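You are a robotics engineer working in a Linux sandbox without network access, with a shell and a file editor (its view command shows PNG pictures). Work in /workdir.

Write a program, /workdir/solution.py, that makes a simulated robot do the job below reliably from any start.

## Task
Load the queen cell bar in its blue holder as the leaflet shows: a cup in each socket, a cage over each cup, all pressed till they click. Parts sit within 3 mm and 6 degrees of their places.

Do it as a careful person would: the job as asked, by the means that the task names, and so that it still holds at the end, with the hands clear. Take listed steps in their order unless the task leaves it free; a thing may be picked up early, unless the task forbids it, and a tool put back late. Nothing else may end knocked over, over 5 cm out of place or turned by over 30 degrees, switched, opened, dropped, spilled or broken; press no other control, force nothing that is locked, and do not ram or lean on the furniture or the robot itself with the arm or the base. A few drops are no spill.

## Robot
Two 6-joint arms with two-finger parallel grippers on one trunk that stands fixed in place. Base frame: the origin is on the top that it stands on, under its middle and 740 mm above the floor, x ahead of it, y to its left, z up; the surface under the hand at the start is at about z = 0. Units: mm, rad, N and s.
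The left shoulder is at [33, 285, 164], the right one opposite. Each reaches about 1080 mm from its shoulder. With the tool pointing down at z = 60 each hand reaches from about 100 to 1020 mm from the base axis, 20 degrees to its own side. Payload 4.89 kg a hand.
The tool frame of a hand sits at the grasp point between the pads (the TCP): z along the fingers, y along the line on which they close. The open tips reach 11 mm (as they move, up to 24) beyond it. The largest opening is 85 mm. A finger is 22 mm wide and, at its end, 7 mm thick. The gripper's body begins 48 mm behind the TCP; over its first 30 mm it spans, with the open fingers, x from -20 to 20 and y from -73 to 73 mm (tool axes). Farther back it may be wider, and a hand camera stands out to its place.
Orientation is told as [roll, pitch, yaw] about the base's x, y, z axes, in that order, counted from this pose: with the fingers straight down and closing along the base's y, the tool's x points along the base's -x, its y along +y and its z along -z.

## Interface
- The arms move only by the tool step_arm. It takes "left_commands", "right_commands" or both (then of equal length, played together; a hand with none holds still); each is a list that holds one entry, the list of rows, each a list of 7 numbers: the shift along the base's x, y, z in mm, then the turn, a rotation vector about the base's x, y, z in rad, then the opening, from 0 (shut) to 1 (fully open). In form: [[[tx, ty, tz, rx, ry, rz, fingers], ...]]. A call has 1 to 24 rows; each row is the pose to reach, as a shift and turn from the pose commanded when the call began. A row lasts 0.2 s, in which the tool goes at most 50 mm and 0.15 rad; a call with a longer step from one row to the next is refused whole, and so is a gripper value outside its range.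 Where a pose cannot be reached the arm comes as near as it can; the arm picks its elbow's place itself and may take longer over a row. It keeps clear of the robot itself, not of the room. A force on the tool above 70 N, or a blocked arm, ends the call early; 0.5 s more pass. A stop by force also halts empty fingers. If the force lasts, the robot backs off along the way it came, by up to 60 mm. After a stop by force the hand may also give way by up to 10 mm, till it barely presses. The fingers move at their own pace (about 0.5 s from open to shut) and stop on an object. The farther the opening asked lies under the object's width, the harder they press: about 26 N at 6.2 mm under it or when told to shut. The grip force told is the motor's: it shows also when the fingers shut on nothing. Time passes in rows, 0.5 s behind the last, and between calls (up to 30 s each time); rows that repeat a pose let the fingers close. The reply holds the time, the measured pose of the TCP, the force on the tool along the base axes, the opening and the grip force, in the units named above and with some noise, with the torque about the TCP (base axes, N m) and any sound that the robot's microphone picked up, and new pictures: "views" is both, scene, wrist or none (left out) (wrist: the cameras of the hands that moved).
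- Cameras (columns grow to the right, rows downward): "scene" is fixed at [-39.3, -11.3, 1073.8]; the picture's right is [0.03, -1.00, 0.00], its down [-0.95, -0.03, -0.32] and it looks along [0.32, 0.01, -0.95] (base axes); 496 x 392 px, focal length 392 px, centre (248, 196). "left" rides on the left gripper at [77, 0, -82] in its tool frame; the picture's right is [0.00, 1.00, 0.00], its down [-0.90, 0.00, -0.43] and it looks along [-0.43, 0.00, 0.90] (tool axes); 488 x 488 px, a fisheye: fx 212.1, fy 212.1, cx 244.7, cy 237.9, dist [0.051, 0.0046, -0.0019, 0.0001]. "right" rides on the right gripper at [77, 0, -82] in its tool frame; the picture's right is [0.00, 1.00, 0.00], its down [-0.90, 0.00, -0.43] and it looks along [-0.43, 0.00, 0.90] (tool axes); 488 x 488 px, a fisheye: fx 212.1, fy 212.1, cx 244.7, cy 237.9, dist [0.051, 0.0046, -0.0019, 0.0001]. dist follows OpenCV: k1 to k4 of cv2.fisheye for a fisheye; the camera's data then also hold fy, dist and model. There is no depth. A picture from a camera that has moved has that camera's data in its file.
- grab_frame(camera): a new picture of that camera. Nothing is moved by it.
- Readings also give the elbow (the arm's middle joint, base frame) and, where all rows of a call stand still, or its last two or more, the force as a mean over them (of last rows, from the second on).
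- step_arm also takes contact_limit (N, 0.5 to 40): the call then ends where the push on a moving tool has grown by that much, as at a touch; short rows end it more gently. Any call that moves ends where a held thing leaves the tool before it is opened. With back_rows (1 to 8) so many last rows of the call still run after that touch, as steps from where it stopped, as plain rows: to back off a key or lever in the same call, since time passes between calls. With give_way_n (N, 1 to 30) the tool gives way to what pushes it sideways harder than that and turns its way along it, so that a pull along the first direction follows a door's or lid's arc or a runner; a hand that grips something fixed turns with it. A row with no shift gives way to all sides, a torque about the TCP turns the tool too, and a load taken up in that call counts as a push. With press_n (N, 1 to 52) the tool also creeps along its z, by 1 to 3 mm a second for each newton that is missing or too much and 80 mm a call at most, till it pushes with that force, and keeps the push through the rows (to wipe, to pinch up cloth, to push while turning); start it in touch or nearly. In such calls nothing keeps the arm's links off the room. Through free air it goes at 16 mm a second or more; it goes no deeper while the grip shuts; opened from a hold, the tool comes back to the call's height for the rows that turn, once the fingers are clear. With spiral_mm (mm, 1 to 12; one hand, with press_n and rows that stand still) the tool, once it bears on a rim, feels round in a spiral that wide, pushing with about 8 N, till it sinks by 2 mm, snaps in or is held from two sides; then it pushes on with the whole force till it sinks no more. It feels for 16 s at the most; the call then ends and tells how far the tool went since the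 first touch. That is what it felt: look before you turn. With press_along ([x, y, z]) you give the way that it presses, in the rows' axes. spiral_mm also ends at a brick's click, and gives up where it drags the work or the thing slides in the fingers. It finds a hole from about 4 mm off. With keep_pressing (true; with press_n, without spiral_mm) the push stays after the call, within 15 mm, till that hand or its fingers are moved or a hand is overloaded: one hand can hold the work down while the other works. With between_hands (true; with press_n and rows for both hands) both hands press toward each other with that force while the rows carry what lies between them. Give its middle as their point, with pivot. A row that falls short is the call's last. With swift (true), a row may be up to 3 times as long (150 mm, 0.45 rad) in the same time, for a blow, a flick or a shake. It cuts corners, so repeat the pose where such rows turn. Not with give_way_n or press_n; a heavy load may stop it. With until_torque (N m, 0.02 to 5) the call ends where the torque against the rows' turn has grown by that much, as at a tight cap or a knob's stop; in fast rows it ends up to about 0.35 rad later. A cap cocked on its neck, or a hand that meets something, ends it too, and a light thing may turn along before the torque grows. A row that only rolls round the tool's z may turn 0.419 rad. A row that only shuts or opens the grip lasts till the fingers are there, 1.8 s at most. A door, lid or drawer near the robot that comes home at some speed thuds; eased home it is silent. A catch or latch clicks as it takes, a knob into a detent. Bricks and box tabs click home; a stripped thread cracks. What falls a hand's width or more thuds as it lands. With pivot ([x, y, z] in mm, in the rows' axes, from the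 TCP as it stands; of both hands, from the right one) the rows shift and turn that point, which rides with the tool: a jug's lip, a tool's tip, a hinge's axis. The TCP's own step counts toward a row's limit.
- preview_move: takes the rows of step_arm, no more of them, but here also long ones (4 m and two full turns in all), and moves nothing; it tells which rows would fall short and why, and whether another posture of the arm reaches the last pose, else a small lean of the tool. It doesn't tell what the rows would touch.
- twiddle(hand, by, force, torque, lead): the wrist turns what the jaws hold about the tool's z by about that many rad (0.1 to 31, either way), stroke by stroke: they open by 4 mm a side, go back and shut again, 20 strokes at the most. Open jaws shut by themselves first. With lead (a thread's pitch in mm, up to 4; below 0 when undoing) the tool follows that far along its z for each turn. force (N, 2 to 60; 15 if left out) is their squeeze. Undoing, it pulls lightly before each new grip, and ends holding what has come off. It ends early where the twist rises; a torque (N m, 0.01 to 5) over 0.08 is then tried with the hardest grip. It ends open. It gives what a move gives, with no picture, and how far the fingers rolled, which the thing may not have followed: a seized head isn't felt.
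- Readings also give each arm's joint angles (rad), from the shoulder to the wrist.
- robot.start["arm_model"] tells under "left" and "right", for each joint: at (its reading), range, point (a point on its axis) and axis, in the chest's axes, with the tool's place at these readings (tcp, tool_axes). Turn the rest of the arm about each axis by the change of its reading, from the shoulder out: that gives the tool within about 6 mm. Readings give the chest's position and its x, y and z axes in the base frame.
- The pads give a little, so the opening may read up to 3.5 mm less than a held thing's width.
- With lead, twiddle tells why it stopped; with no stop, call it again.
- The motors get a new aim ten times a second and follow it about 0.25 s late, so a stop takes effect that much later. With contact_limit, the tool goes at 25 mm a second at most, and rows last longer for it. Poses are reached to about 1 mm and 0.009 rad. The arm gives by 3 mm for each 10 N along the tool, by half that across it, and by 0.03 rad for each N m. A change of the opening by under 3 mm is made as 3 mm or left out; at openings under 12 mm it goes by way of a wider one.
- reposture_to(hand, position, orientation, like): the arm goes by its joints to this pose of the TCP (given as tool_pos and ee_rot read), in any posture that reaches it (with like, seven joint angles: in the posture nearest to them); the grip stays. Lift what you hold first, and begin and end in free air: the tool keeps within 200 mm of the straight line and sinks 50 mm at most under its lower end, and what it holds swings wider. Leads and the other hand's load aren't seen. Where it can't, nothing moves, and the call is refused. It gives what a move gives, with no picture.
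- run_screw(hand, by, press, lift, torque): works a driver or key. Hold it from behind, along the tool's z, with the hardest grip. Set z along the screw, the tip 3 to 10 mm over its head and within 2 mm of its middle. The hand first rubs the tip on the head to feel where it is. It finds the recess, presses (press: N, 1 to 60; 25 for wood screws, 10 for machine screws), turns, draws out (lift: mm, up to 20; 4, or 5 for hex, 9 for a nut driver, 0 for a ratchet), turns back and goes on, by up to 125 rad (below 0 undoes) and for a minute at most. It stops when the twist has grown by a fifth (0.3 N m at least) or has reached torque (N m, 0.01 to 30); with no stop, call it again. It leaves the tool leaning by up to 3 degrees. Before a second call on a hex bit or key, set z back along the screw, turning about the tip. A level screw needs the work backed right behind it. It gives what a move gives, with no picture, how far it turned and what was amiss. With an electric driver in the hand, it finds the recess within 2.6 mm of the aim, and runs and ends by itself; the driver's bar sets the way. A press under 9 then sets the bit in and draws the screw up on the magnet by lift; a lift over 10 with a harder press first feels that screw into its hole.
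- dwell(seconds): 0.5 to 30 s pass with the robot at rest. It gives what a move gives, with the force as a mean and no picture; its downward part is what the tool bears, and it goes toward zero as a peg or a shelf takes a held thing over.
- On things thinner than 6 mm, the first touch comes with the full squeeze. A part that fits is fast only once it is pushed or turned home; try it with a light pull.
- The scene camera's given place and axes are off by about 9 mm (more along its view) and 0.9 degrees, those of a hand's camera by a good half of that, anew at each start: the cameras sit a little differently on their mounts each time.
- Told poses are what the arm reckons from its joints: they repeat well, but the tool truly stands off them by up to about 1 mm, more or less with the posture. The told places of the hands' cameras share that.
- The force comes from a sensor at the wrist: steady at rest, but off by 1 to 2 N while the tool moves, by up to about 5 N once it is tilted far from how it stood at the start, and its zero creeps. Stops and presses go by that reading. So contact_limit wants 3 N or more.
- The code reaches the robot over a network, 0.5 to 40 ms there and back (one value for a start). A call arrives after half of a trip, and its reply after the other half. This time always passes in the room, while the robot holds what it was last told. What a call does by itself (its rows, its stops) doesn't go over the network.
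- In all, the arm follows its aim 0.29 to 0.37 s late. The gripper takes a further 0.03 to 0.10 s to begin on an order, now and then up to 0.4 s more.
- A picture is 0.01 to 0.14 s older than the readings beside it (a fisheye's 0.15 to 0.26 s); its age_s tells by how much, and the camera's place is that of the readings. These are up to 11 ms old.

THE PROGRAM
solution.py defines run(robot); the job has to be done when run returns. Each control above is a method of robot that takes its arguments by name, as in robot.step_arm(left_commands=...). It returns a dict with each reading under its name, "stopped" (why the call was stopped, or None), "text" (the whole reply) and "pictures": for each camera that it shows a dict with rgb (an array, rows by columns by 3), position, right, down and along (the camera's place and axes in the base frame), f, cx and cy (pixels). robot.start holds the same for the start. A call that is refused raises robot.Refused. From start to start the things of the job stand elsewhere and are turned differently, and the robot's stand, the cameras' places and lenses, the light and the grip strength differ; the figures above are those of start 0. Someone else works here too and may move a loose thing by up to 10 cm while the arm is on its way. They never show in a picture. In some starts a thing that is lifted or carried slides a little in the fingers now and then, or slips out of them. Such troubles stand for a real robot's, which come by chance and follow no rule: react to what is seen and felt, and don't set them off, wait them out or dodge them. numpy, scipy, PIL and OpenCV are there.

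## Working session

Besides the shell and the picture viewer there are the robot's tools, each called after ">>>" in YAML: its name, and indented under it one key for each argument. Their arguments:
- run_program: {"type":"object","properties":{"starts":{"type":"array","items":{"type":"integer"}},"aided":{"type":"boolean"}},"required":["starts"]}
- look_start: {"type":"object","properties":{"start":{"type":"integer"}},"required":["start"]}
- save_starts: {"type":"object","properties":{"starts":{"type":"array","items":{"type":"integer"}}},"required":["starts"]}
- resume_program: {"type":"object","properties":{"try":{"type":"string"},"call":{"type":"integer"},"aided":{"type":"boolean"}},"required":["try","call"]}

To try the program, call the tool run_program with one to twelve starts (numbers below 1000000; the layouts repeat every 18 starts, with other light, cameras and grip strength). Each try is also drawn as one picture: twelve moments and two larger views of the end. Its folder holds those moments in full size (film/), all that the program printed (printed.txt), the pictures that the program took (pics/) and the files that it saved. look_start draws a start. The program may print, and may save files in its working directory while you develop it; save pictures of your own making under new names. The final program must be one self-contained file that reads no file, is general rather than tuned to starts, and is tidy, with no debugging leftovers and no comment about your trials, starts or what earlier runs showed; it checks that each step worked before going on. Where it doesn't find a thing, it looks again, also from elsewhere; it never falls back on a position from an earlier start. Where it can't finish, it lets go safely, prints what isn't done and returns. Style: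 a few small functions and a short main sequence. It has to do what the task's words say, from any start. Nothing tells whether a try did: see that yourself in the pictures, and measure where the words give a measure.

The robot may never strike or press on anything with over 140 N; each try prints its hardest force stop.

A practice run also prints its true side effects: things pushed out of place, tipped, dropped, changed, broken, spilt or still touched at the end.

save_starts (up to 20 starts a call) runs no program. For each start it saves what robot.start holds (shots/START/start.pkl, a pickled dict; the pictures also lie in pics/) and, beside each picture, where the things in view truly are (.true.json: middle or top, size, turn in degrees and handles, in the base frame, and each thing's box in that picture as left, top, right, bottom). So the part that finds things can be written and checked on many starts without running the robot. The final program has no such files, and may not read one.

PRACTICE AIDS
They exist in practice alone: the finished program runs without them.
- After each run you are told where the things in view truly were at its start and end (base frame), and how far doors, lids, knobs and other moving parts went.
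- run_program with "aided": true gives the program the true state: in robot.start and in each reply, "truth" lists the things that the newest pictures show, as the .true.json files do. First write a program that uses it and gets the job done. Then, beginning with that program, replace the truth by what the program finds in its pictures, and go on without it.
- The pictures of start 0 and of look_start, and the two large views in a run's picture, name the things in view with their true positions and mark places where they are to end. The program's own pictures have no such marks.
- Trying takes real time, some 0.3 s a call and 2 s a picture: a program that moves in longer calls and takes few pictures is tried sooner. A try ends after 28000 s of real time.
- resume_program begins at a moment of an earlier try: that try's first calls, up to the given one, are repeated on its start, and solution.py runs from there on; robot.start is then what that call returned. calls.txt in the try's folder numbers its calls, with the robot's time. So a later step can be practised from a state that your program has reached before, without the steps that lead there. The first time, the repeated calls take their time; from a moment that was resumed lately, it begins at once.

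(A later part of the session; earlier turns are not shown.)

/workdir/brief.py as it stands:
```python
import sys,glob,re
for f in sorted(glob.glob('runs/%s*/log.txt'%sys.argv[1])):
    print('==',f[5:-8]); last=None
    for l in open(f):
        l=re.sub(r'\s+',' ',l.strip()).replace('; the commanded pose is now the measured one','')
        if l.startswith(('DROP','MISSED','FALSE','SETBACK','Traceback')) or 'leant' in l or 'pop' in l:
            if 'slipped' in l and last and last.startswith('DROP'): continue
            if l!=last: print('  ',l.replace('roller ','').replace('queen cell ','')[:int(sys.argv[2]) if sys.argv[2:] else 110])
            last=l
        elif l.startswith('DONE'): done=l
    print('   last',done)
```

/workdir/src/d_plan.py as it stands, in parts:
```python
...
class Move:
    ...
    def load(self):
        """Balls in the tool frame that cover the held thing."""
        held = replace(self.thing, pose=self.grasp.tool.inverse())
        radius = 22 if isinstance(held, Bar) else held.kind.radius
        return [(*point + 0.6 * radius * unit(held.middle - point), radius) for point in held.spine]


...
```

>>> run_program:
  starts: [200,201,202,203,204,205,206,207,208]
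  aided: true

```text
start 200: the program ran to its end; ended at 1039 s after 508 calls; force stops 0; side effects: none; picture: runs/022_start200/film.png
truly, at the start (base frame, mm): cell bar middle [242.0, 42.0, 12.0], turned -90.0 degrees; queen cell cup middle [260.0, 365.0, 9.0], turned -110.0 degrees; roller cage middle [136.0, 82.0, 14.0], turned -52.0 degrees; queen cell cup middle [333.0, 421.0, 9.0], turned -136.0 degrees; roller cage middle [373.0, 113.0, 26.0], turned 177.0 degrees; queen cell cup middle [169.0, 216.0, 9.0], turned -32.0 degrees; roller cage middle [176.0, -98.0, 14.0], turned -102.0 degrees; queen cell cup middle [420.0, 130.0, 9.0], turned -62.0 degrees; roller cage middle [469.0, -306.0, 14.0], turned -102.0 degrees; queen cell cup middle [255.0, 208.0, 9.0], turned 110.0 degrees; roller cage middle [312.0, -179.0, 14.0], turned -62.0 degrees; cell bar leaflet middle [582.0, 40.0, 133.0], turned -87.0 degrees; cage rack middle [396.0, -209.0, 11.0], turned -86.0 degrees; cup rack middle [367.0, 325.0, 10.0], turned -93.0 degrees
truly, at the end (base frame, mm): cell bar middle [340.0, 39.0, 34.0], turned -90.0 degrees; queen cell cup middle [340.0, 39.0, 55.0], turned -76.0 degrees; roller cage middle [340.0, -51.0, 73.0], turned -69.0 degrees; queen cell cup middle [340.0, 129.0, 55.0], turned 38.0 degrees; roller cage middle [340.0, -6.0, 73.0], turned -149.0 degrees; queen cell cup middle [340.0, -51.0, 55.0], turned 120.0 degrees; roller cage middle [340.0, 129.0, 73.0], turned -101.0 degrees; queen cell cup middle [340.0, -6.0, 55.0], turned 81.0 degrees; roller cage middle [340.0, 39.0, 73.0], turned -142.0 degrees; queen cell cup middle [340.0, 84.0, 55.0], turned 71.0 degrees; roller cage middle [340.0, 84.0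, 73.0], turned -39.0 degrees; frame bottom bar middle [370.0, 625.0, 25.0], turned -90.0 degrees; frame top bar middle [310.0, 625.0, 30.0], turned -90.0 degrees; cup rack middle [367.0, 325.0, 10.0], turned -93.0 degrees; bar rest middle [340.0, 625.0, 10.0], turned -90.0 degrees; cage rack middle [396.0, -209.0, 11.0], turned -86.0 degrees
Trying again: the thing slipped out of the fingers
The cell bar is loaded.

start 201: the program ran to its end; ended at 1052 s after 515 calls; force stops 0; side effects: none; picture: runs/022_start201/film.png
truly, at the start (base frame, mm): cell bar middle [134.0, -110.0, 12.0], turned 86.0 degrees; queen cell cup middle [456.0, 195.0, 9.0], turned -166.0 degrees; roller cage middle [206.0, -74.0, 14.0], turned -147.0 degrees; queen cell cup middle [344.0, 55.0, 21.0], turned -116.0 degrees; roller cage middle [444.0, -264.0, 14.0], turned 131.0 degrees; queen cell cup middle [180.0, 111.0, 9.0], turned 49.0 degrees; roller cage middle [341.0, -126.0, 20.0], turned -89.0 degrees; queen cell cup middle [233.0, 217.0, 9.0], turned 39.0 degrees; roller cage middle [451.0, -1.0, 14.0], turned -6.0 degrees; queen cell cup middle [253.0, 42.0, 9.0], turned 15.0 degrees; roller cage middle [355.0, -337.0, 14.0], turned 45.0 degrees; cell bar leaflet middle [608.0, 96.0, 133.0], turned -91.0 degrees; cage rack middle [340.0, -225.0, 11.0], turned -90.0 degrees
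truly, at the end (base frame, mm): cell bar middle [340.0, 40.0, 34.0], turned 90.0 degrees; queen cell cup middle [340.0, 130.0, 55.0], turned 62.0 degrees; roller cage middle [340.0, 85.0, 73.0], turned -142.0 degrees; queen cell cup middle [340.0, -50.0, 55.0], turned 14.0 degrees; roller cage middle [340.0, 130.0, 73.0], turned -129.0 degrees; queen cell cup middle [340.0, 40.0, 55.0], turned 43.0 degrees; roller cage middle [340.0, -50.0, 73.0], turned -67.0 degrees; queen cell cup middle [340.0, 85.0, 55.0], turned 42.0 degrees; roller cage middle [340.0, 40.0, 73.0], turned -101.0 degrees; queen cell cup middle [340.0, -5.0, 55.0], turned -159.0 degrees; roller cage middle [340.0, -5.0, 73.0], turned -51.0 degrees; frame bottom bar middle [370.0, 625.0, 25.0], turned -90.0 degrees; frame top bar middle [310.0, 625.0, 30.0], turned -90.0 degrees; bar rest middle [340.0, 625.0, 10.0], turned -90.0 degrees; cup rack middle [340.0, 305.0, 10.0], turned -90.0 degrees; cage rack middle [340.0, -225.0, 11.0], turned -90.0 degrees
Trying again: a cup is not where it was
Trying again: the thing slipped out of the fingers
The cell bar is loaded.

start 202: the program ran to its end; ended at 1019 s after 492 calls; force stops 0; side effects: none; picture: runs/022_start202/film.png
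truly, at the start (base frame, mm): cell bar middle [103.0, -159.0, 12.0], turned -77.0 degrees; queen cell cup middle [250.0, 396.0, 9.0], turned 44.0 degrees; roller cage middle [243.0, -141.0, 14.0], turned 167.0 degrees; queen cell cup middle [466.0, 153.0, 9.0], turned 173.0 degrees; roller cage middle [448.0, -304.0, 14.0], turned 101.0 degrees; queen cell cup middle [422.0, 320.0, 9.0], turned 76.0 degrees; roller cage middle [456.0, -238.0, 14.0], turned 32.0 degrees; queen cell cup middle [214.0, 287.0, 9.0], turned -78.0 degrees; roller cage middle [273.0, -40.0, 14.0], turned 104.0 degrees; queen cell cup middle [423.0, 260.0, 9.0], turned -54.0 degrees; roller cage middle [423.0, 10.0, 14.0], turned 179.0 degrees; cell bar leaflet middle [609.0, 33.0, 133.0], turned -93.0 degrees; cage rack middle [340.0, -225.0, 11.0], turned -90.0 degrees
truly, at the end (base frame, mm): cell bar middle [340.0, 39.0, 34.0], turned -90.0 degrees; queen cell cup middle [340.0, 39.0, 55.0], turned -11.0 degrees; roller cage middle [340.0, 84.0, 73.0], turned -141.0 degrees; queen cell cup middle [340.0, -6.0, 55.0], turned -162.0 degrees; roller cage middle [340.0, 129.0, 73.0], turned -141.0 degrees; queen cell cup middle [340.0, 129.0, 55.0], turned 59.0 degrees; roller cage middle [340.0, 39.0, 73.0], turned -79.0 degrees; queen cell cup middle [340.0, -51.0, 55.0], turned 118.0 degrees; roller cage middle [340.0, -51.0, 73.0], turned -69.0 degrees; queen cell cup middle [340.0, 84.0, 55.0], turned -180.0 degrees; roller cage middle [340.0, -6.0, 73.0], turned 171.0 degrees; frame bottom bar middle [370.0, 625.0, 25.0], turned -90.0 degrees; frame top bar middle [310.0, 625.0, 30.0], turned -90.0 degrees; bar rest middle [340.0, 625.0, 10.0], turned -90.0 degrees; cup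 rack middle [340.0, 305.0, 10.0], turned -90.0 degrees; cage rack middle [340.0, -225.0, 11.0], turned -90.0 degrees
Trying again: the thing slipped out of the fingers
The cell bar is loaded.

start 203: the program ran to its end; ended at 1087 s after 578 calls; force stops 0; side effects: none; picture: runs/022_start203/film.png
truly, at the start (base frame, mm): cell bar middle [136.0, 42.0, 12.0], turned -94.0 degrees; queen cell cup middle [252.0, 269.0, 9.0], turned 62.0 degrees; roller cage middle [459.0, -99.0, 14.0], turned -121.0 degrees; queen cell cup middle [223.0, 353.0, 9.0], turned 63.0 degrees; roller cage middle [228.0, -250.0, 14.0], turned -107.0 degrees; queen cell cup middle [467.0, 244.0, 9.0], turned -150.0 degrees; roller cage middle [465.0, -273.0, 14.0], turned 23.0 degrees; queen cell cup middle [185.0, 252.0, 9.0], turned -55.0 degrees; roller cage middle [233.0, -305.0, 14.0], turned -162.0 degrees; queen cell cup middle [302.0, 13.0, 21.0], turned 95.0 degrees; roller cage middle [459.0, -212.0, 14.0], turned -180.0 degrees; cell bar leaflet middle [599.0, 40.0, 133.0], turned -90.0 degrees; cage rack middle [330.0, -224.0, 11.0], turned -91.0 degrees
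truly, at the end (base frame, mm): cell bar middle [340.0, 41.0, 34.0], turned -90.0 degrees; roller cage middle [340.0, -4.0, 73.0], turned -69.0 degrees; roller cage middle [340.0, 41.0, 73.0], turned -49.0 degrees; queen cell cup middle [340.0, -49.0, 55.0], turned 78.0 degrees; roller cage middle [340.0, 131.0, 73.0], turned -82.0 degrees; queen cell cup middle [340.0, -4.0, 55.0], turned 158.0 degrees; roller cage middle [340.0, 86.0, 73.0], turned -157.0 degrees; roller cage middle [340.0, -49.0, 73.0], turned -21.0 degrees; frame bottom bar middle [370.0, 625.0, 25.0], turned -90.0 degrees; frame top bar middle [310.0, 625.0, 30.0], turned -90.0 degrees; bar rest middle [340.0, 625.0, 10.0], turned -90.0 degrees; cup rack middle [340.0, 305.0, 10.0], turned -90.0 degrees; cage rack middle [330.0, -224.0, 11.0], turned -91.0 degrees
Trying again: the fingers did not close on the thing
Trying again: a cup is not where it was
Trying again: on a closer look there is no room for the fingers
The cell bar is loaded.

start 204: the program ran to its end; ended at 1021 s after 491 calls; force stops 0; side effects: none; picture: runs/022_start204/film.png
truly, at the start (base frame, mm): cell bar middle [135.0, -11.0, 12.0], turned 72.0 degrees; queen cell cup middle [409.0, 34.0, 9.0], turned -164.0 degrees; roller cage middle [449.0, 65.0, 14.0], turned -80.0 degrees; queen cell cup middle [391.0, 409.0, 9.0], turned 29.0 degrees; roller cage middle [196.0, -224.0, 14.0], turned -117.0 degrees; queen cell cup middle [156.0, 180.0, 9.0], turned -126.0 degrees; roller cage middle [490.0, -205.0, 14.0], turned 6.0 degrees; queen cell cup middle [435.0, 205.0, 9.0], turned 47.0 degrees; roller cage middle [290.0, 57.0, 26.0], turned 149.0 degrees; queen cell cup middle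 [417.0, 103.0, 9.0], turned -5.0 degrees; roller cage middle [192.0, 10.0, 14.0], turned 138.0 degrees; cell bar leaflet middle [602.0, 8.0, 133.0], turned -91.0 degrees; cage rack middle [401.0, -274.0, 11.0], turned -62.0 degrees; cup rack middle [340.0, 305.0, 10.0], turned -90.0 degrees
truly, at the end (base frame, mm): cell bar middle [340.0, 39.0, 34.0], turned 90.0 degrees; roller cage middle [340.0, -6.0, 73.0], turned -60.0 degrees; queen cell cup middle [340.0, -51.0, 55.0], turned 118.0 degrees; roller cage middle [340.0, 84.0, 73.0], turned -140.0 degrees; roller cage middle [340.0, -51.0, 73.0], turned 119.0 degrees; queen cell cup middle [340.0, 39.0, 55.0], turned 60.0 degrees; roller cage middle [340.0, 39.0, 73.0], turned -51.0 degrees; roller cage middle [340.0, 129.0, 73.0], turned -160.0 degrees; frame bottom bar middle [370.0, 625.0, 25.0], turned -90.0 degrees; frame top bar middle [310.0, 625.0, 30.0], turned -90.0 degrees; bar rest middle [340.0, 625.0, 10.0], turned -90.0 degrees; cup rack middle [340.0, 305.0, 10.0], turned -90.0 degrees; cage rack middle [401.0, -274.0, 11.0], turned -62.0 degrees
The cell bar is loaded.

start 205: the program ran to its end; ended at 1120 s after 540 calls; force stops 0; side effects: none; picture: runs/022_start205/film.png
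truly, at the start (base frame, mm): cell bar middle [109.0, 166.0, 12.0], turned -104.0 degrees; queen cell cup middle [286.0, 463.0, 9.0], turned 151.0 degrees; roller cage middle [211.0, 201.0, 14.0], turned 56.0 degrees; queen cell cup middle [208.0, 452.0, 9.0], turned 134.0 degrees; roller cage middle [380.0, 40.0, 14.0], turned 152.0 degrees; queen cell cup middle [457.0, 371.0, 9.0], turned -95.0 degrees; roller cage middle [438.0, -68.0, 14.0], turned -7.0 degrees; queen cell cup middle [292.0, 106.0, 21.0], turned -40.0 degrees; roller cage middle [419.0, -308.0, 14.0], turned 153.0 degrees; queen cell cup middle [404.0, 152.0, 9.0], turned 109.0 degrees; roller cage middle [143.0, -143.0, 14.0], turned 39.0 degrees; cell bar leaflet middle [558.0, 32.0, 133.0], turned -90.0 degrees; cup rack middle [351.0, 336.0, 10.0], turned -124.0 degrees; cage rack middle [353.0, -216.0, 11.0], turned -61.0 degrees
truly, at the end (base frame, mm): cell bar middle [290.0, 89.0, 34.0], turned 90.0 degrees; roller cage middle [290.0, 179.0, 73.0], turned 41.0 degrees; roller cage middle [290.0, 89.0, 73.0], turned -67.0 degrees; roller cage middle [290.0, -1.0, 73.0], turned 8.0 degrees; queen cell cup middle [290.0, -1.0, 55.0], turned 72.0 degrees; roller cage middle [290.0, 134.0, 73.0], turned -80.0 degrees; roller cage middle [290.0, 44.0, 73.0], turned -67.0 degrees; cup rack middle [351.0, 336.0, 10.0], turned -124.0 degrees; frame bottom bar middle [320.0, 675.0, 25.0], turned -90.0 degrees; frame top bar middle [260.0, 675.0, 30.0], turned -90.0 degrees; bar rest middle [290.0, 675.0, 10.0], turned -90.0 degrees; cage rack middle [353.0, -215.0, 11.0], turned -61.0 degrees
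The cell bar is loaded.

start 206: the program ran to its end; ended at 950 s after 459 calls; force stops 0; side effects: none; picture: runs/022_start206/film.png
truly, at the start (base frame, mm): cell bar middle [199.0, 84.0, 12.0], turned -96.0 degrees; queen cell cup middle [356.0, 158.0, 9.0], turned -46.0 degrees; roller cage middle [204.0, -192.0, 14.0], turned -160.0 degrees; queen cell cup middle [117.0, 81.0, 9.0], turned 143.0 degrees; roller cage middle [111.0, -26.0, 14.0], turned 153.0 degrees; queen cell cup middle [416.0, 326.0, 9.0], turned -151.0 degrees; roller cage middle [381.0, -348.0, 14.0], turned -140.0 degrees; queen cell cup middle [127.0, 174.0, 9.0], turned -163.0 degrees; roller cage middle [385.0, -208.0, 14.0], turned 15.0 degrees; queen cell cup middle [402.0, 382.0, 9.0], turned -178.0 degrees; roller cage middle [265.0, -164.0, 14.0], turned 116.0 degrees; cell bar leaflet middle [573.0, -60.0, 133.0], turned -88.0 degrees; cage rack middle [303.0, -262.0, 11.0], turned -74.0 degrees
truly, at the end (base frame, mm): cell bar middle [290.0, 40.0, 34.0], turned -90.0 degrees; roller cage middle [290.0, -5.0, 73.0], turned -71.0 degrees; queen cell cup middle [290.0, 85.0, 55.0], turned 40.0 degrees; roller cage middle [290.0, 85.0, 73.0], turned -120.0 degrees; queen cell cup middle [290.0, 40.0, 55.0], turned 58.0 degrees; roller cage middle [290.0, 40.0, 73.0], turned -92.0 degrees; queen cell cup middle [290.0, -50.0, 55.0], turned 141.0 degrees; roller cage middle [291.0, 130.0, 73.0], turned 129.0 degrees; queen cell cup middle [291.0, 130.0, 55.0], turned 24.0 degrees; roller cage middle [290.0, -50.0, 73.0], turned 3.0 degrees; frame bottom bar middle [320.0, 625.0, 25.0], turned -90.0 degrees; frame top bar middle [260.0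, 625.0, 30.0], turned -90.0 degrees; bar rest middle [290.0, 625.0, 10.0], turned -90.0 degrees; cup rack middle [290.0, 305.0, 10.0], turned -90.0 degrees; cage rack middle [303.0, -262.0, 11.0], turned -74.0 degrees
The cell bar is loaded.

start 207: the program ran to its end; ended at 1619 s after 790 calls; force stops 0; side effects: none; picture: runs/022_start207/film.png
truly, at the start (base frame, mm): cell bar middle [400.0, 179.0, 12.0], turned 97.0 degrees; queen cell cup middle [378.0, 330.0, 9.0], turned 96.0 degrees; roller cage middle [212.0, -182.0, 14.0], turned 104.0 degrees; queen cell cup middle [149.0, 58.0, 9.0], turned -149.0 degrees; roller cage middle [373.0, -36.0, 14.0], turned -77.0 degrees; queen cell cup middle [149.0, 259.0, 9.0], turned 163.0 degrees; roller cage middle [415.0, -188.0, 14.0], turned 79.0 degrees; queen cell cup middle [209.0, 324.0, 9.0], turned -74.0 degrees; roller cage middle [260.0, 9.0, 26.0], turned -157.0 degrees; queen cell cup middle [124.0, 112.0, 9.0], turned 119.0 degrees; roller cage middle [269.0, -71.0, 26.0], turned -1.0 degrees; cell bar leaflet middle [560.0, -27.0, 133.0], turned -90.0 degrees; cup rack middle [290.0, 255.0, 10.0], turned -90.0 degrees; cage rack middle [279.0, -291.0, 11.0], turned -86.0 degrees
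truly, at the end (base frame, mm): cell bar middle [291.0, -9.0, 34.0], turned 90.0 degrees; roller cage middle [291.0, -99.0, 73.0], turned -28.0 degrees; queen cell cup middle [291.0, -99.0, 55.0], turned 84.0 degrees; roller cage middle [291.0, -54.0, 73.0], turned -25.0 degrees; roller cage middle [291.0, -9.0, 73.0], turned -41.0 degrees; roller cage middle [290.0, 36.0, 73.0], turned -67.0 degrees; queen cell cup middle [291.0, -54.0, 55.0], turned 87.0 degrees; roller cage middle [290.0, 81.0, 73.0], turned 56.0 degrees; frame bottom bar middle [320.0, 575.0, 25.0], turned -90.0 degrees; frame top bar middle [260.0, 575.0, 30.0], turned -90.0 degrees; bar rest middle [290.0, 575.0, 10.0], turned -90.0 degrees; cage rack middle [279.0, -291.0, 11.0], turned -86.0 degrees; cup rack middle [290.0, 255.0, 10.0], turned -90.0 degrees
Trying again: the thing slipped out of the fingers
Trying again: the fingers did not close on the thing
Trying again: a cup is not where it was
Trying again: on a closer look there is no room for the fingers
Trying again: the thing slipped out of the fingers
Trying again: the thing slipped out of the fingers
The cell bar is loaded.

start 208: the program ran to its end; ended at 782 s after 366 calls; force stops 0; side effects: none; picture: runs/022_start208/film.png
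truly, at the start (base frame, mm): cell bar middle [144.0, 59.0, 12.0], turned -82.0 degrees; queen cell cup middle [370.0, 220.0, 9.0], turned 15.0 degrees; roller cage middle [174.0, -171.0, 14.0], turned 125.0 degrees; queen cell cup middle [296.0, 78.0, 21.0], turned 6.0 degrees; roller cage middle [421.0, 2.0, 14.0], turned 169.0 degrees; queen cell cup middle [226.0, 4.0, 9.0], turned 161.0 degrees; roller cage middle [291.0, -276.0, 14.0], turned -100.0 degrees; queen cell cup middle [373.0, 84.0, 9.0], turned -34.0 degrees; roller cage middle [175.0, -124.0, 14.0], turned -4.0 degrees; queen cell cup middle [127.0, 215.0, 9.0], turned 27.0 degrees; roller cage middle [288.0, -311.0, 14.0], turned 1.0 degrees; cell bar leaflet middle [532.0, 69.0, 133.0], turned -84.0 degrees; cage rack middle [304.0, -169.0, 11.0], turned -93.0 degrees
truly, at the end (base frame, mm): cell bar middle [284.0, 70.0, 38.0], turned -88.0 degrees; queen cell cup middle [186.0, 97.0, 9.0], turned 150.0 degrees; roller cage middle [174.0, -171.0, 14.0], turned 125.0 degrees; queen cell cup middle [447.0, -245.0, 9.0], turned 0.0 degrees; roller cage middle [421.0, 2.0, 14.0], turned 169.0 degrees; queen cell cup middle [402.0, -334.0, 9.0], turned 0.0 degrees; roller cage middle [291.0, -276.0, 14.0], turned -100.0 degrees; queen cell cup middle [373.0, 84.0, 9.0], turned -34.0 degrees; roller cage middle [175.0, -124.0, 14.0], turned -4.0 degrees; queen cell cup middle [127.0, 215.0, 9.0], turned 27.0 degrees; roller cage middle [288.0, -311.0, 14.0], turned 1.0 degrees; cup rack middle [290.0, 355.0, 10.0], turned -90.0 degrees; frame bottom bar middle [320.0, 675.0, 25.0], turned -90.0 degrees; frame top bar middle [260.0, 675.0, 30.0], turned -90.0 degrees; bar rest middle [290.0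, 675.0, 10.0], turned -90.0 degrees
Trying again: the bar is not where it was
Trying again: the bar is not where it was
Trying again: the bar is not where it was
Trying again: the bar does not sit in the holder
Trying again: the bar is not where it was
Trying again: nothing can be got at
Trying again: nothing can be got at
Trying again: nothing can be got at
Not done: the bar, cup 1, cup 2, cup 3, cup 4, cup 5, cage 1, cage 2, cage 3, cage 4, cage 5
```

```bash
cd /workdir; grep "^bar\|^move\|SETBACK\|surveyed\|  down\|calib\|gripped" runs/022_start208/log.txt | sed 's/  */ /g; s/leaflet.*//; s/tool \[.*\] \[.*\] to/to/' | cut -c1-130 | head -44; python - <<'E'
import pickle,glob
p=None
for f in sorted(glob.glob('/workdir/runs/022_start208/shot*.pkl')):
    s=pickle.load(open(f,'rb')); t=[(t['centre'],t['yaw'],t['tilt']) for t in s['truth'] if t['name']=='cell bar']
    if t and t!=p: print(f[-7:-4],t); p=t
E
```

```text
calibrated left [283.86 83.99 0.01] [-1.66 1.89 1.32 -0. 0.01 0. ] 0.6242236024844721
calibrated right [289.91 89.99 -0.08] [ 3.7 1.93 -7.05 -0. -0. -0.01] 0.9811023622047244
surveyed 12 bar [140. 56. 0.] 
move right 7.7 [288.95 71.43 19.48] to [ 445. -228.5 9.5] [ 0. 0. -1.] 46
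move right 9.0 [295.93 77.72 20.99] to [ 445. -228.5 9.5] [-0. -0.37 -0.93] 24.0
 gripped 17.1
move left 12.0 [140. 56. 12.] to [286.89 86.99 22. ] [-0. 0. -1.] 54
bar [138.84 57.81 0.61] [-0.15 0.99 0.01] 0.44110854503464203
SETBACK the bar is not where it was
surveyed 13 bar [140. 94. 0.] 
move left 11.4 [140. 94. 12.] to [286.89 86.99 22. ] [-0. 0. -1.] 54
bar [138.04 95.44 -0.66] [-0.11 0.99 -0. ] 0.3512476007677543
SETBACK the bar is not where it was
surveyed 14 bar [144. 62. 0.] 
move right 11.4 [227.38 3.09 10.73] to [ 400. -351.5 9.5] [-0. -0.37 -0.93] 24.0
move right 10.6 [225.58 3.45 8.5 ] to [ 400. -351.5 9.5] [ 0. 0.37 -0.93] 24.0
 gripped 17.1
move left 12.0 [144. 62. 12.] to [286.89 86.99 22. ] [-0. 0. -1.] 54
bar [140.71 59.36 8.34] [-0.17 0.99 -0.02] 0.4806763285024155
SETBACK the bar is not where it was
surveyed 14 bar [142. 60. 0.] 
move left 12.0 [142. 60. 12.] to [286.89 86.99 22. ] [-0. 0. -1.] 54
bar [138.78 64.29 1.03] [-0.15 0.99 0.01] 0.6943866943866944
move left 12.0 [138.81 64.16 13.03] to [286.89 86.99 22. ] [-0. 0. -1.] 54
 gripped 36.1
 down [ 0.64 0.01 10.38]
 down [ 4.48 -0.2 5.79]
 down [ 1.49 -0.34 5.69]
bar [282.57 85.87 27.7 ] [-0.01 1. -0.02] 0.6376146788990825
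SETBACK the bar does not sit in the holder
move right 12.0 [282.57 86.08 39.7 ] to [286.89 86.99 22. ] [-0. 0. -1.] 54
bar [281.16 85.96 9.29] [-0. 1. -0.01] 0.3372093023255814
SETBACK the bar is not where it was
surveyed 14 bar [296. 78. 0.] 
move left 7.5 [352.01 225.05 8.5 ] to [206.5 100. 9.5] [ 0. 0. -1.] 31.0
move left 11.2 [365.39 227.15 8.5 ] to [198.25 114.29 9.5 ] [ 0. 0. -1.] 31.0
 gripped 17.1
SETBACK nothing can be got at
surveyed 12 bar [280. 106. 0.] 
SETBACK nothing can be got at
surveyed 14 bar [286. 106. 0.] 
SETBACK nothing can be got at
000 [([144.0, 59.0, 12.0], -82.0, 0)]
052 [([288.0, 81.0, 39.0], -91.0, 3)]
066 [([284.0, 70.0, 38.0], -88.0, 4)]
```

```bash
cd /workdir && wc -l src/*.py && grep -h calibrated runs/*/log.txt | tail -60
```

```text
  155 src/a_base.py
  386 src/b_see.py
  188 src/c_move.py
  175 src/d_plan.py
   52 src/dev.py
   24 src/drop.py
  410 src/e_job.py
   21 src/x1.py
 1411 total
calibrated left [339.94  39.96   0.05] [-5.13 -2.71  3.73  0.01  0.   -0.  ] 0.9557661927330173
calibrated right [339.51  40.25  -0.02] [-1.05 -3.46 -2.73  0.    0.    0.  ] 0.9482758620689655
calibrated left [289.63  90.26   0.  ] [ 5.31  1.95  0.87 -0.    0.01 -0.  ] 0.9620853080568721
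calibrated right [290.09  90.04  -0.01] [-4.32 -4.3  -2.02  0.    0.01 -0.  ] 0.957004160887656
calibrated left [339.88  39.36   0.1 ] [-2.21  4.57  9.12  0.01  0.   -0.01] 0.9381933438985737
calibrated right [339.93  40.09   0.1 ] [-1.77 -2.96  9.65  0.    0.   -0.01] 0.947452229299363
calibrated left [339.72  90.49  -0.04] [ 6.69  2.82 -3.18 -0.    0.01 -0.  ] 0.9513343799058085
calibrated right [340.    90.38   0.06] [-4.9   6.79  4.69  0.   -0.   -0.  ] 0.9485396383866481
calibrated left [339.83  40.24   0.02] [-1.94 -0.96  1.73  0.    0.   -0.  ] 0.944794952681388
calibrated right [339.39  39.58   0.08] [-2.41 -5.15  7.44 -0.01  0.01  0.  ] 0.944620253164557
calibrated left [339.87  39.83  -0.05] [-1.09  6.4  -5.52  0.   -0.   -0.  ] 0.9672386895475819
calibrated right [339.76  40.25   0.08] [-1.91  1.34  7.64  0.01  0.01  0.  ] 0.9426751592356688
calibrated left [290.16  40.25  -0.04] [ 6.62  4.33 -4.25  0.    0.   -0.01] 0.9811616954474097
calibrated right [289.93  39.92   0.06] [-2.58  2.5   5.73  0.   -0.   -0.  ] 0.9617563739376771
calibrated left [289.82  -9.81   0.05] [ 1.19 -1.4   4.95  0.   -0.01  0.  ] 0.834658187599364
calibrated right [290.16  -9.65   0.04] [-7.56  4.04  2.33  0.01  0.    0.01] 0.8947368421052632
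calibrated left [289.32  90.28   0.02] [-3.88  0.98  1.03 -0.01 -0.    0.01] 0.958139534883721
calibrated right [290.07  90.05  -0.  ] [ 1.67 -1.19  0.48  0.   -0.    0.01] 0.9556259904912837
calibrated left [339.75 -10.14  -0.08] [-0.3  -4.56 -8.45  0.    0.01  0.  ] 0.918429003021148
calibrated right [339.72  -9.41  -0.07] [ 2.67  5.42 -6.75 -0.   -0.   -0.  ] 0.921996879875195
calibrated left [289.69  90.19   0.07] [-2.94 -1.69  5.76  0.01  0.    0.01] 0.9762658227848101
calibrated right [289.92  90.33   0.04] [-3.15  1.31  3.52  0.    0.01 -0.  ] 0.9921011058451816
calibrated left [339.87  39.91   0.05] [-8.74  5.58  3.1   0.    0.   -0.  ] 0.9805013927576601
calibrated right [339.61  39.83  -0.12] [ 8.38 -4.24 -9.87 -0.01  0.   -0.  ] 0.9984496124031008
calibrated left [289.79 -10.16   0.04] [ 2.95 -3.45  5.26 -0.    0.    0.  ] 0.9181102362204724
calibrated right [290.09 -10.13  -0.03] [ 5.59 -0.69 -2.11 -0.   -0.01 -0.01] 0.9506933744221879
calibrated left [289.83  89.96  -0.06] [ 1.54 -3.56 -5.84 -0.01  0.01  0.  ] 0.9742813918305597
calibrated right [290.28  89.86   0.05] [ 5.59 -2.24  6.67  0.    0.    0.  ] 0.9745222929936306
calibrated left [340.18  39.85  -0.04] [ 2.93 -0.53 -3.48  0.    0.01  0.  ] 0.9149606299212598
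calibrated right [338.82  40.24  -0.02] [-2.01  3.69 -1.78 -0.    0.   -0.  ] 0.9335394126738794
calibrated left [339.96  39.77   0.02] [-3.15 -1.37  1.36  0.   -0.   -0.  ] 0.9636650868878357
calibrated right [339.96  40.45  -0.07] [-1.49 -0.28 -7.26 -0.   -0.   -0.  ] 0.9634146341463414
calibrated left [339.92  39.27   0.12] [-1.44  5.37 11.51  0.    0.01  0.  ] 0.9145569620253164
calibrated right [340.13  40.14  -0.02] [ 6.3   1.19 -1.11 -0.    0.01  0.  ] 0.945054945054945
calibrated left [289.75  90.11  -0.12] [  4.09   1.11 -11.49  -0.01  -0.     0.  ] 0.995475113122172
calibrated right [289.97  89.69  -0.07] [-2.28  1.17 -7.6  -0.   -0.01 -0.  ] 0.9695712309820194
calibrated left [339.85  39.98  -0.07] [ 3.5  -6.33 -6.04  0.    0.    0.01] 0.9473684210526315
calibrated right [339.43  40.13   0.03] [ 1.82  0.73  2.84 -0.    0.01  0.01] 0.905511811023622
calibrated left [339.95 -10.13   0.02] [-2.5   0.04  1.25  0.01  0.    0.  ] 0.886435331230284
calibrated right [339.33  -9.92  -0.04] [ 1.47 -0.15 -3.64 -0.    0.01 -0.01] 0.8935837245696401
calibrated left [289.97  90.08  -0.06] [-3.83 -0.47 -7.08 -0.01  0.    0.01] 0.9501510574018127
calibrated right [290.37  90.02  -0.04] [ 2.4  -3.02 -3.1  -0.    0.   -0.  ] 0.9621451104100947
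calibrated left [339.88  40.02  -0.02] [ 4.09  0.48 -1.46  0.   -0.01  0.01] 0.9305993690851735
calibrated right [339.81  39.85  -0.13] [  2.43   1.   -12.68   0.     0.    -0.  ] 0.9622356495468278
calibrated left [339.41  39.77  -0.07] [-1.07  0.9  -7.6   0.01 -0.   -0.01] 0.9429892141756548
calibrated right [339.99  40.16   0.02] [ 0.2   1.72  2.13  0.    0.   -0.  ] 0.9589257503949447
calibrated left [340.32  39.76  -0.05] [ 8.82 -1.95 -3.07 -0.   -0.01 -0.  ] 0.9984301412872841
calibrated right [339.42  40.16   0.15] [-3.67 -4.08 14.47 -0.01  0.   -0.  ] 0.9715909090909091
calibrated left [339.87  39.96  -0.04] [-1.97 -1.44 -4.75 -0.   -0.01 -0.  ] 0.940809968847352
calibrated right [339.6   39.85  -0.  ] [-1.64 -0.55 -0.28  0.01  0.   -0.  ] 0.9462875197472354
calibrated left [339.96  40.11   0.02] [ 0.43  3.24  2.15 -0.    0.   -0.  ] 0.9225908372827805
calibrated right [339.81  40.06  -0.09] [ 3.62 -1.92 -8.35 -0.   -0.01  0.01] 0.963076923076923
calibrated left [289.69  89.73   0.05] [-3.68 -2.74  4.08 -0.   -0.    0.01] 0.9572784810126582
calibrated right [289.58  90.01   0.03] [-3.18 -4.93  2.54 -0.    0.01 -0.01] 0.9652996845425867
calibrated left [289.81  40.14  -0.06] [ 1.82  3.65 -6.26  0.    0.01 -0.  ] 0.9750692520775623
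calibrated right [290.54  40.04  -0.02] [ 4.41  1.59 -1.28 -0.   -0.    0.  ] 0.9796238244514106
calibrated left [289.75  -9.84  -0.03] [ 2.08  3.15 -2.77 -0.   -0.   -0.  ] 0.8605015673981191
calibrated right [289.77 -10.32  -0.02] [-1.81  3.12 -2.05  0.   -0.   -0.  ] 0.8507692307692307
calibrated left [283.86  83.99   0.01] [-1.66  1.89  1.32 -0.    0.01  0.  ] 0.6242236024844721
calibrated right [289.91  89.99  -0.08] [ 3.7   1.93 -7.05 -0.   -0.   -0.01] 0.9811023622047244
```

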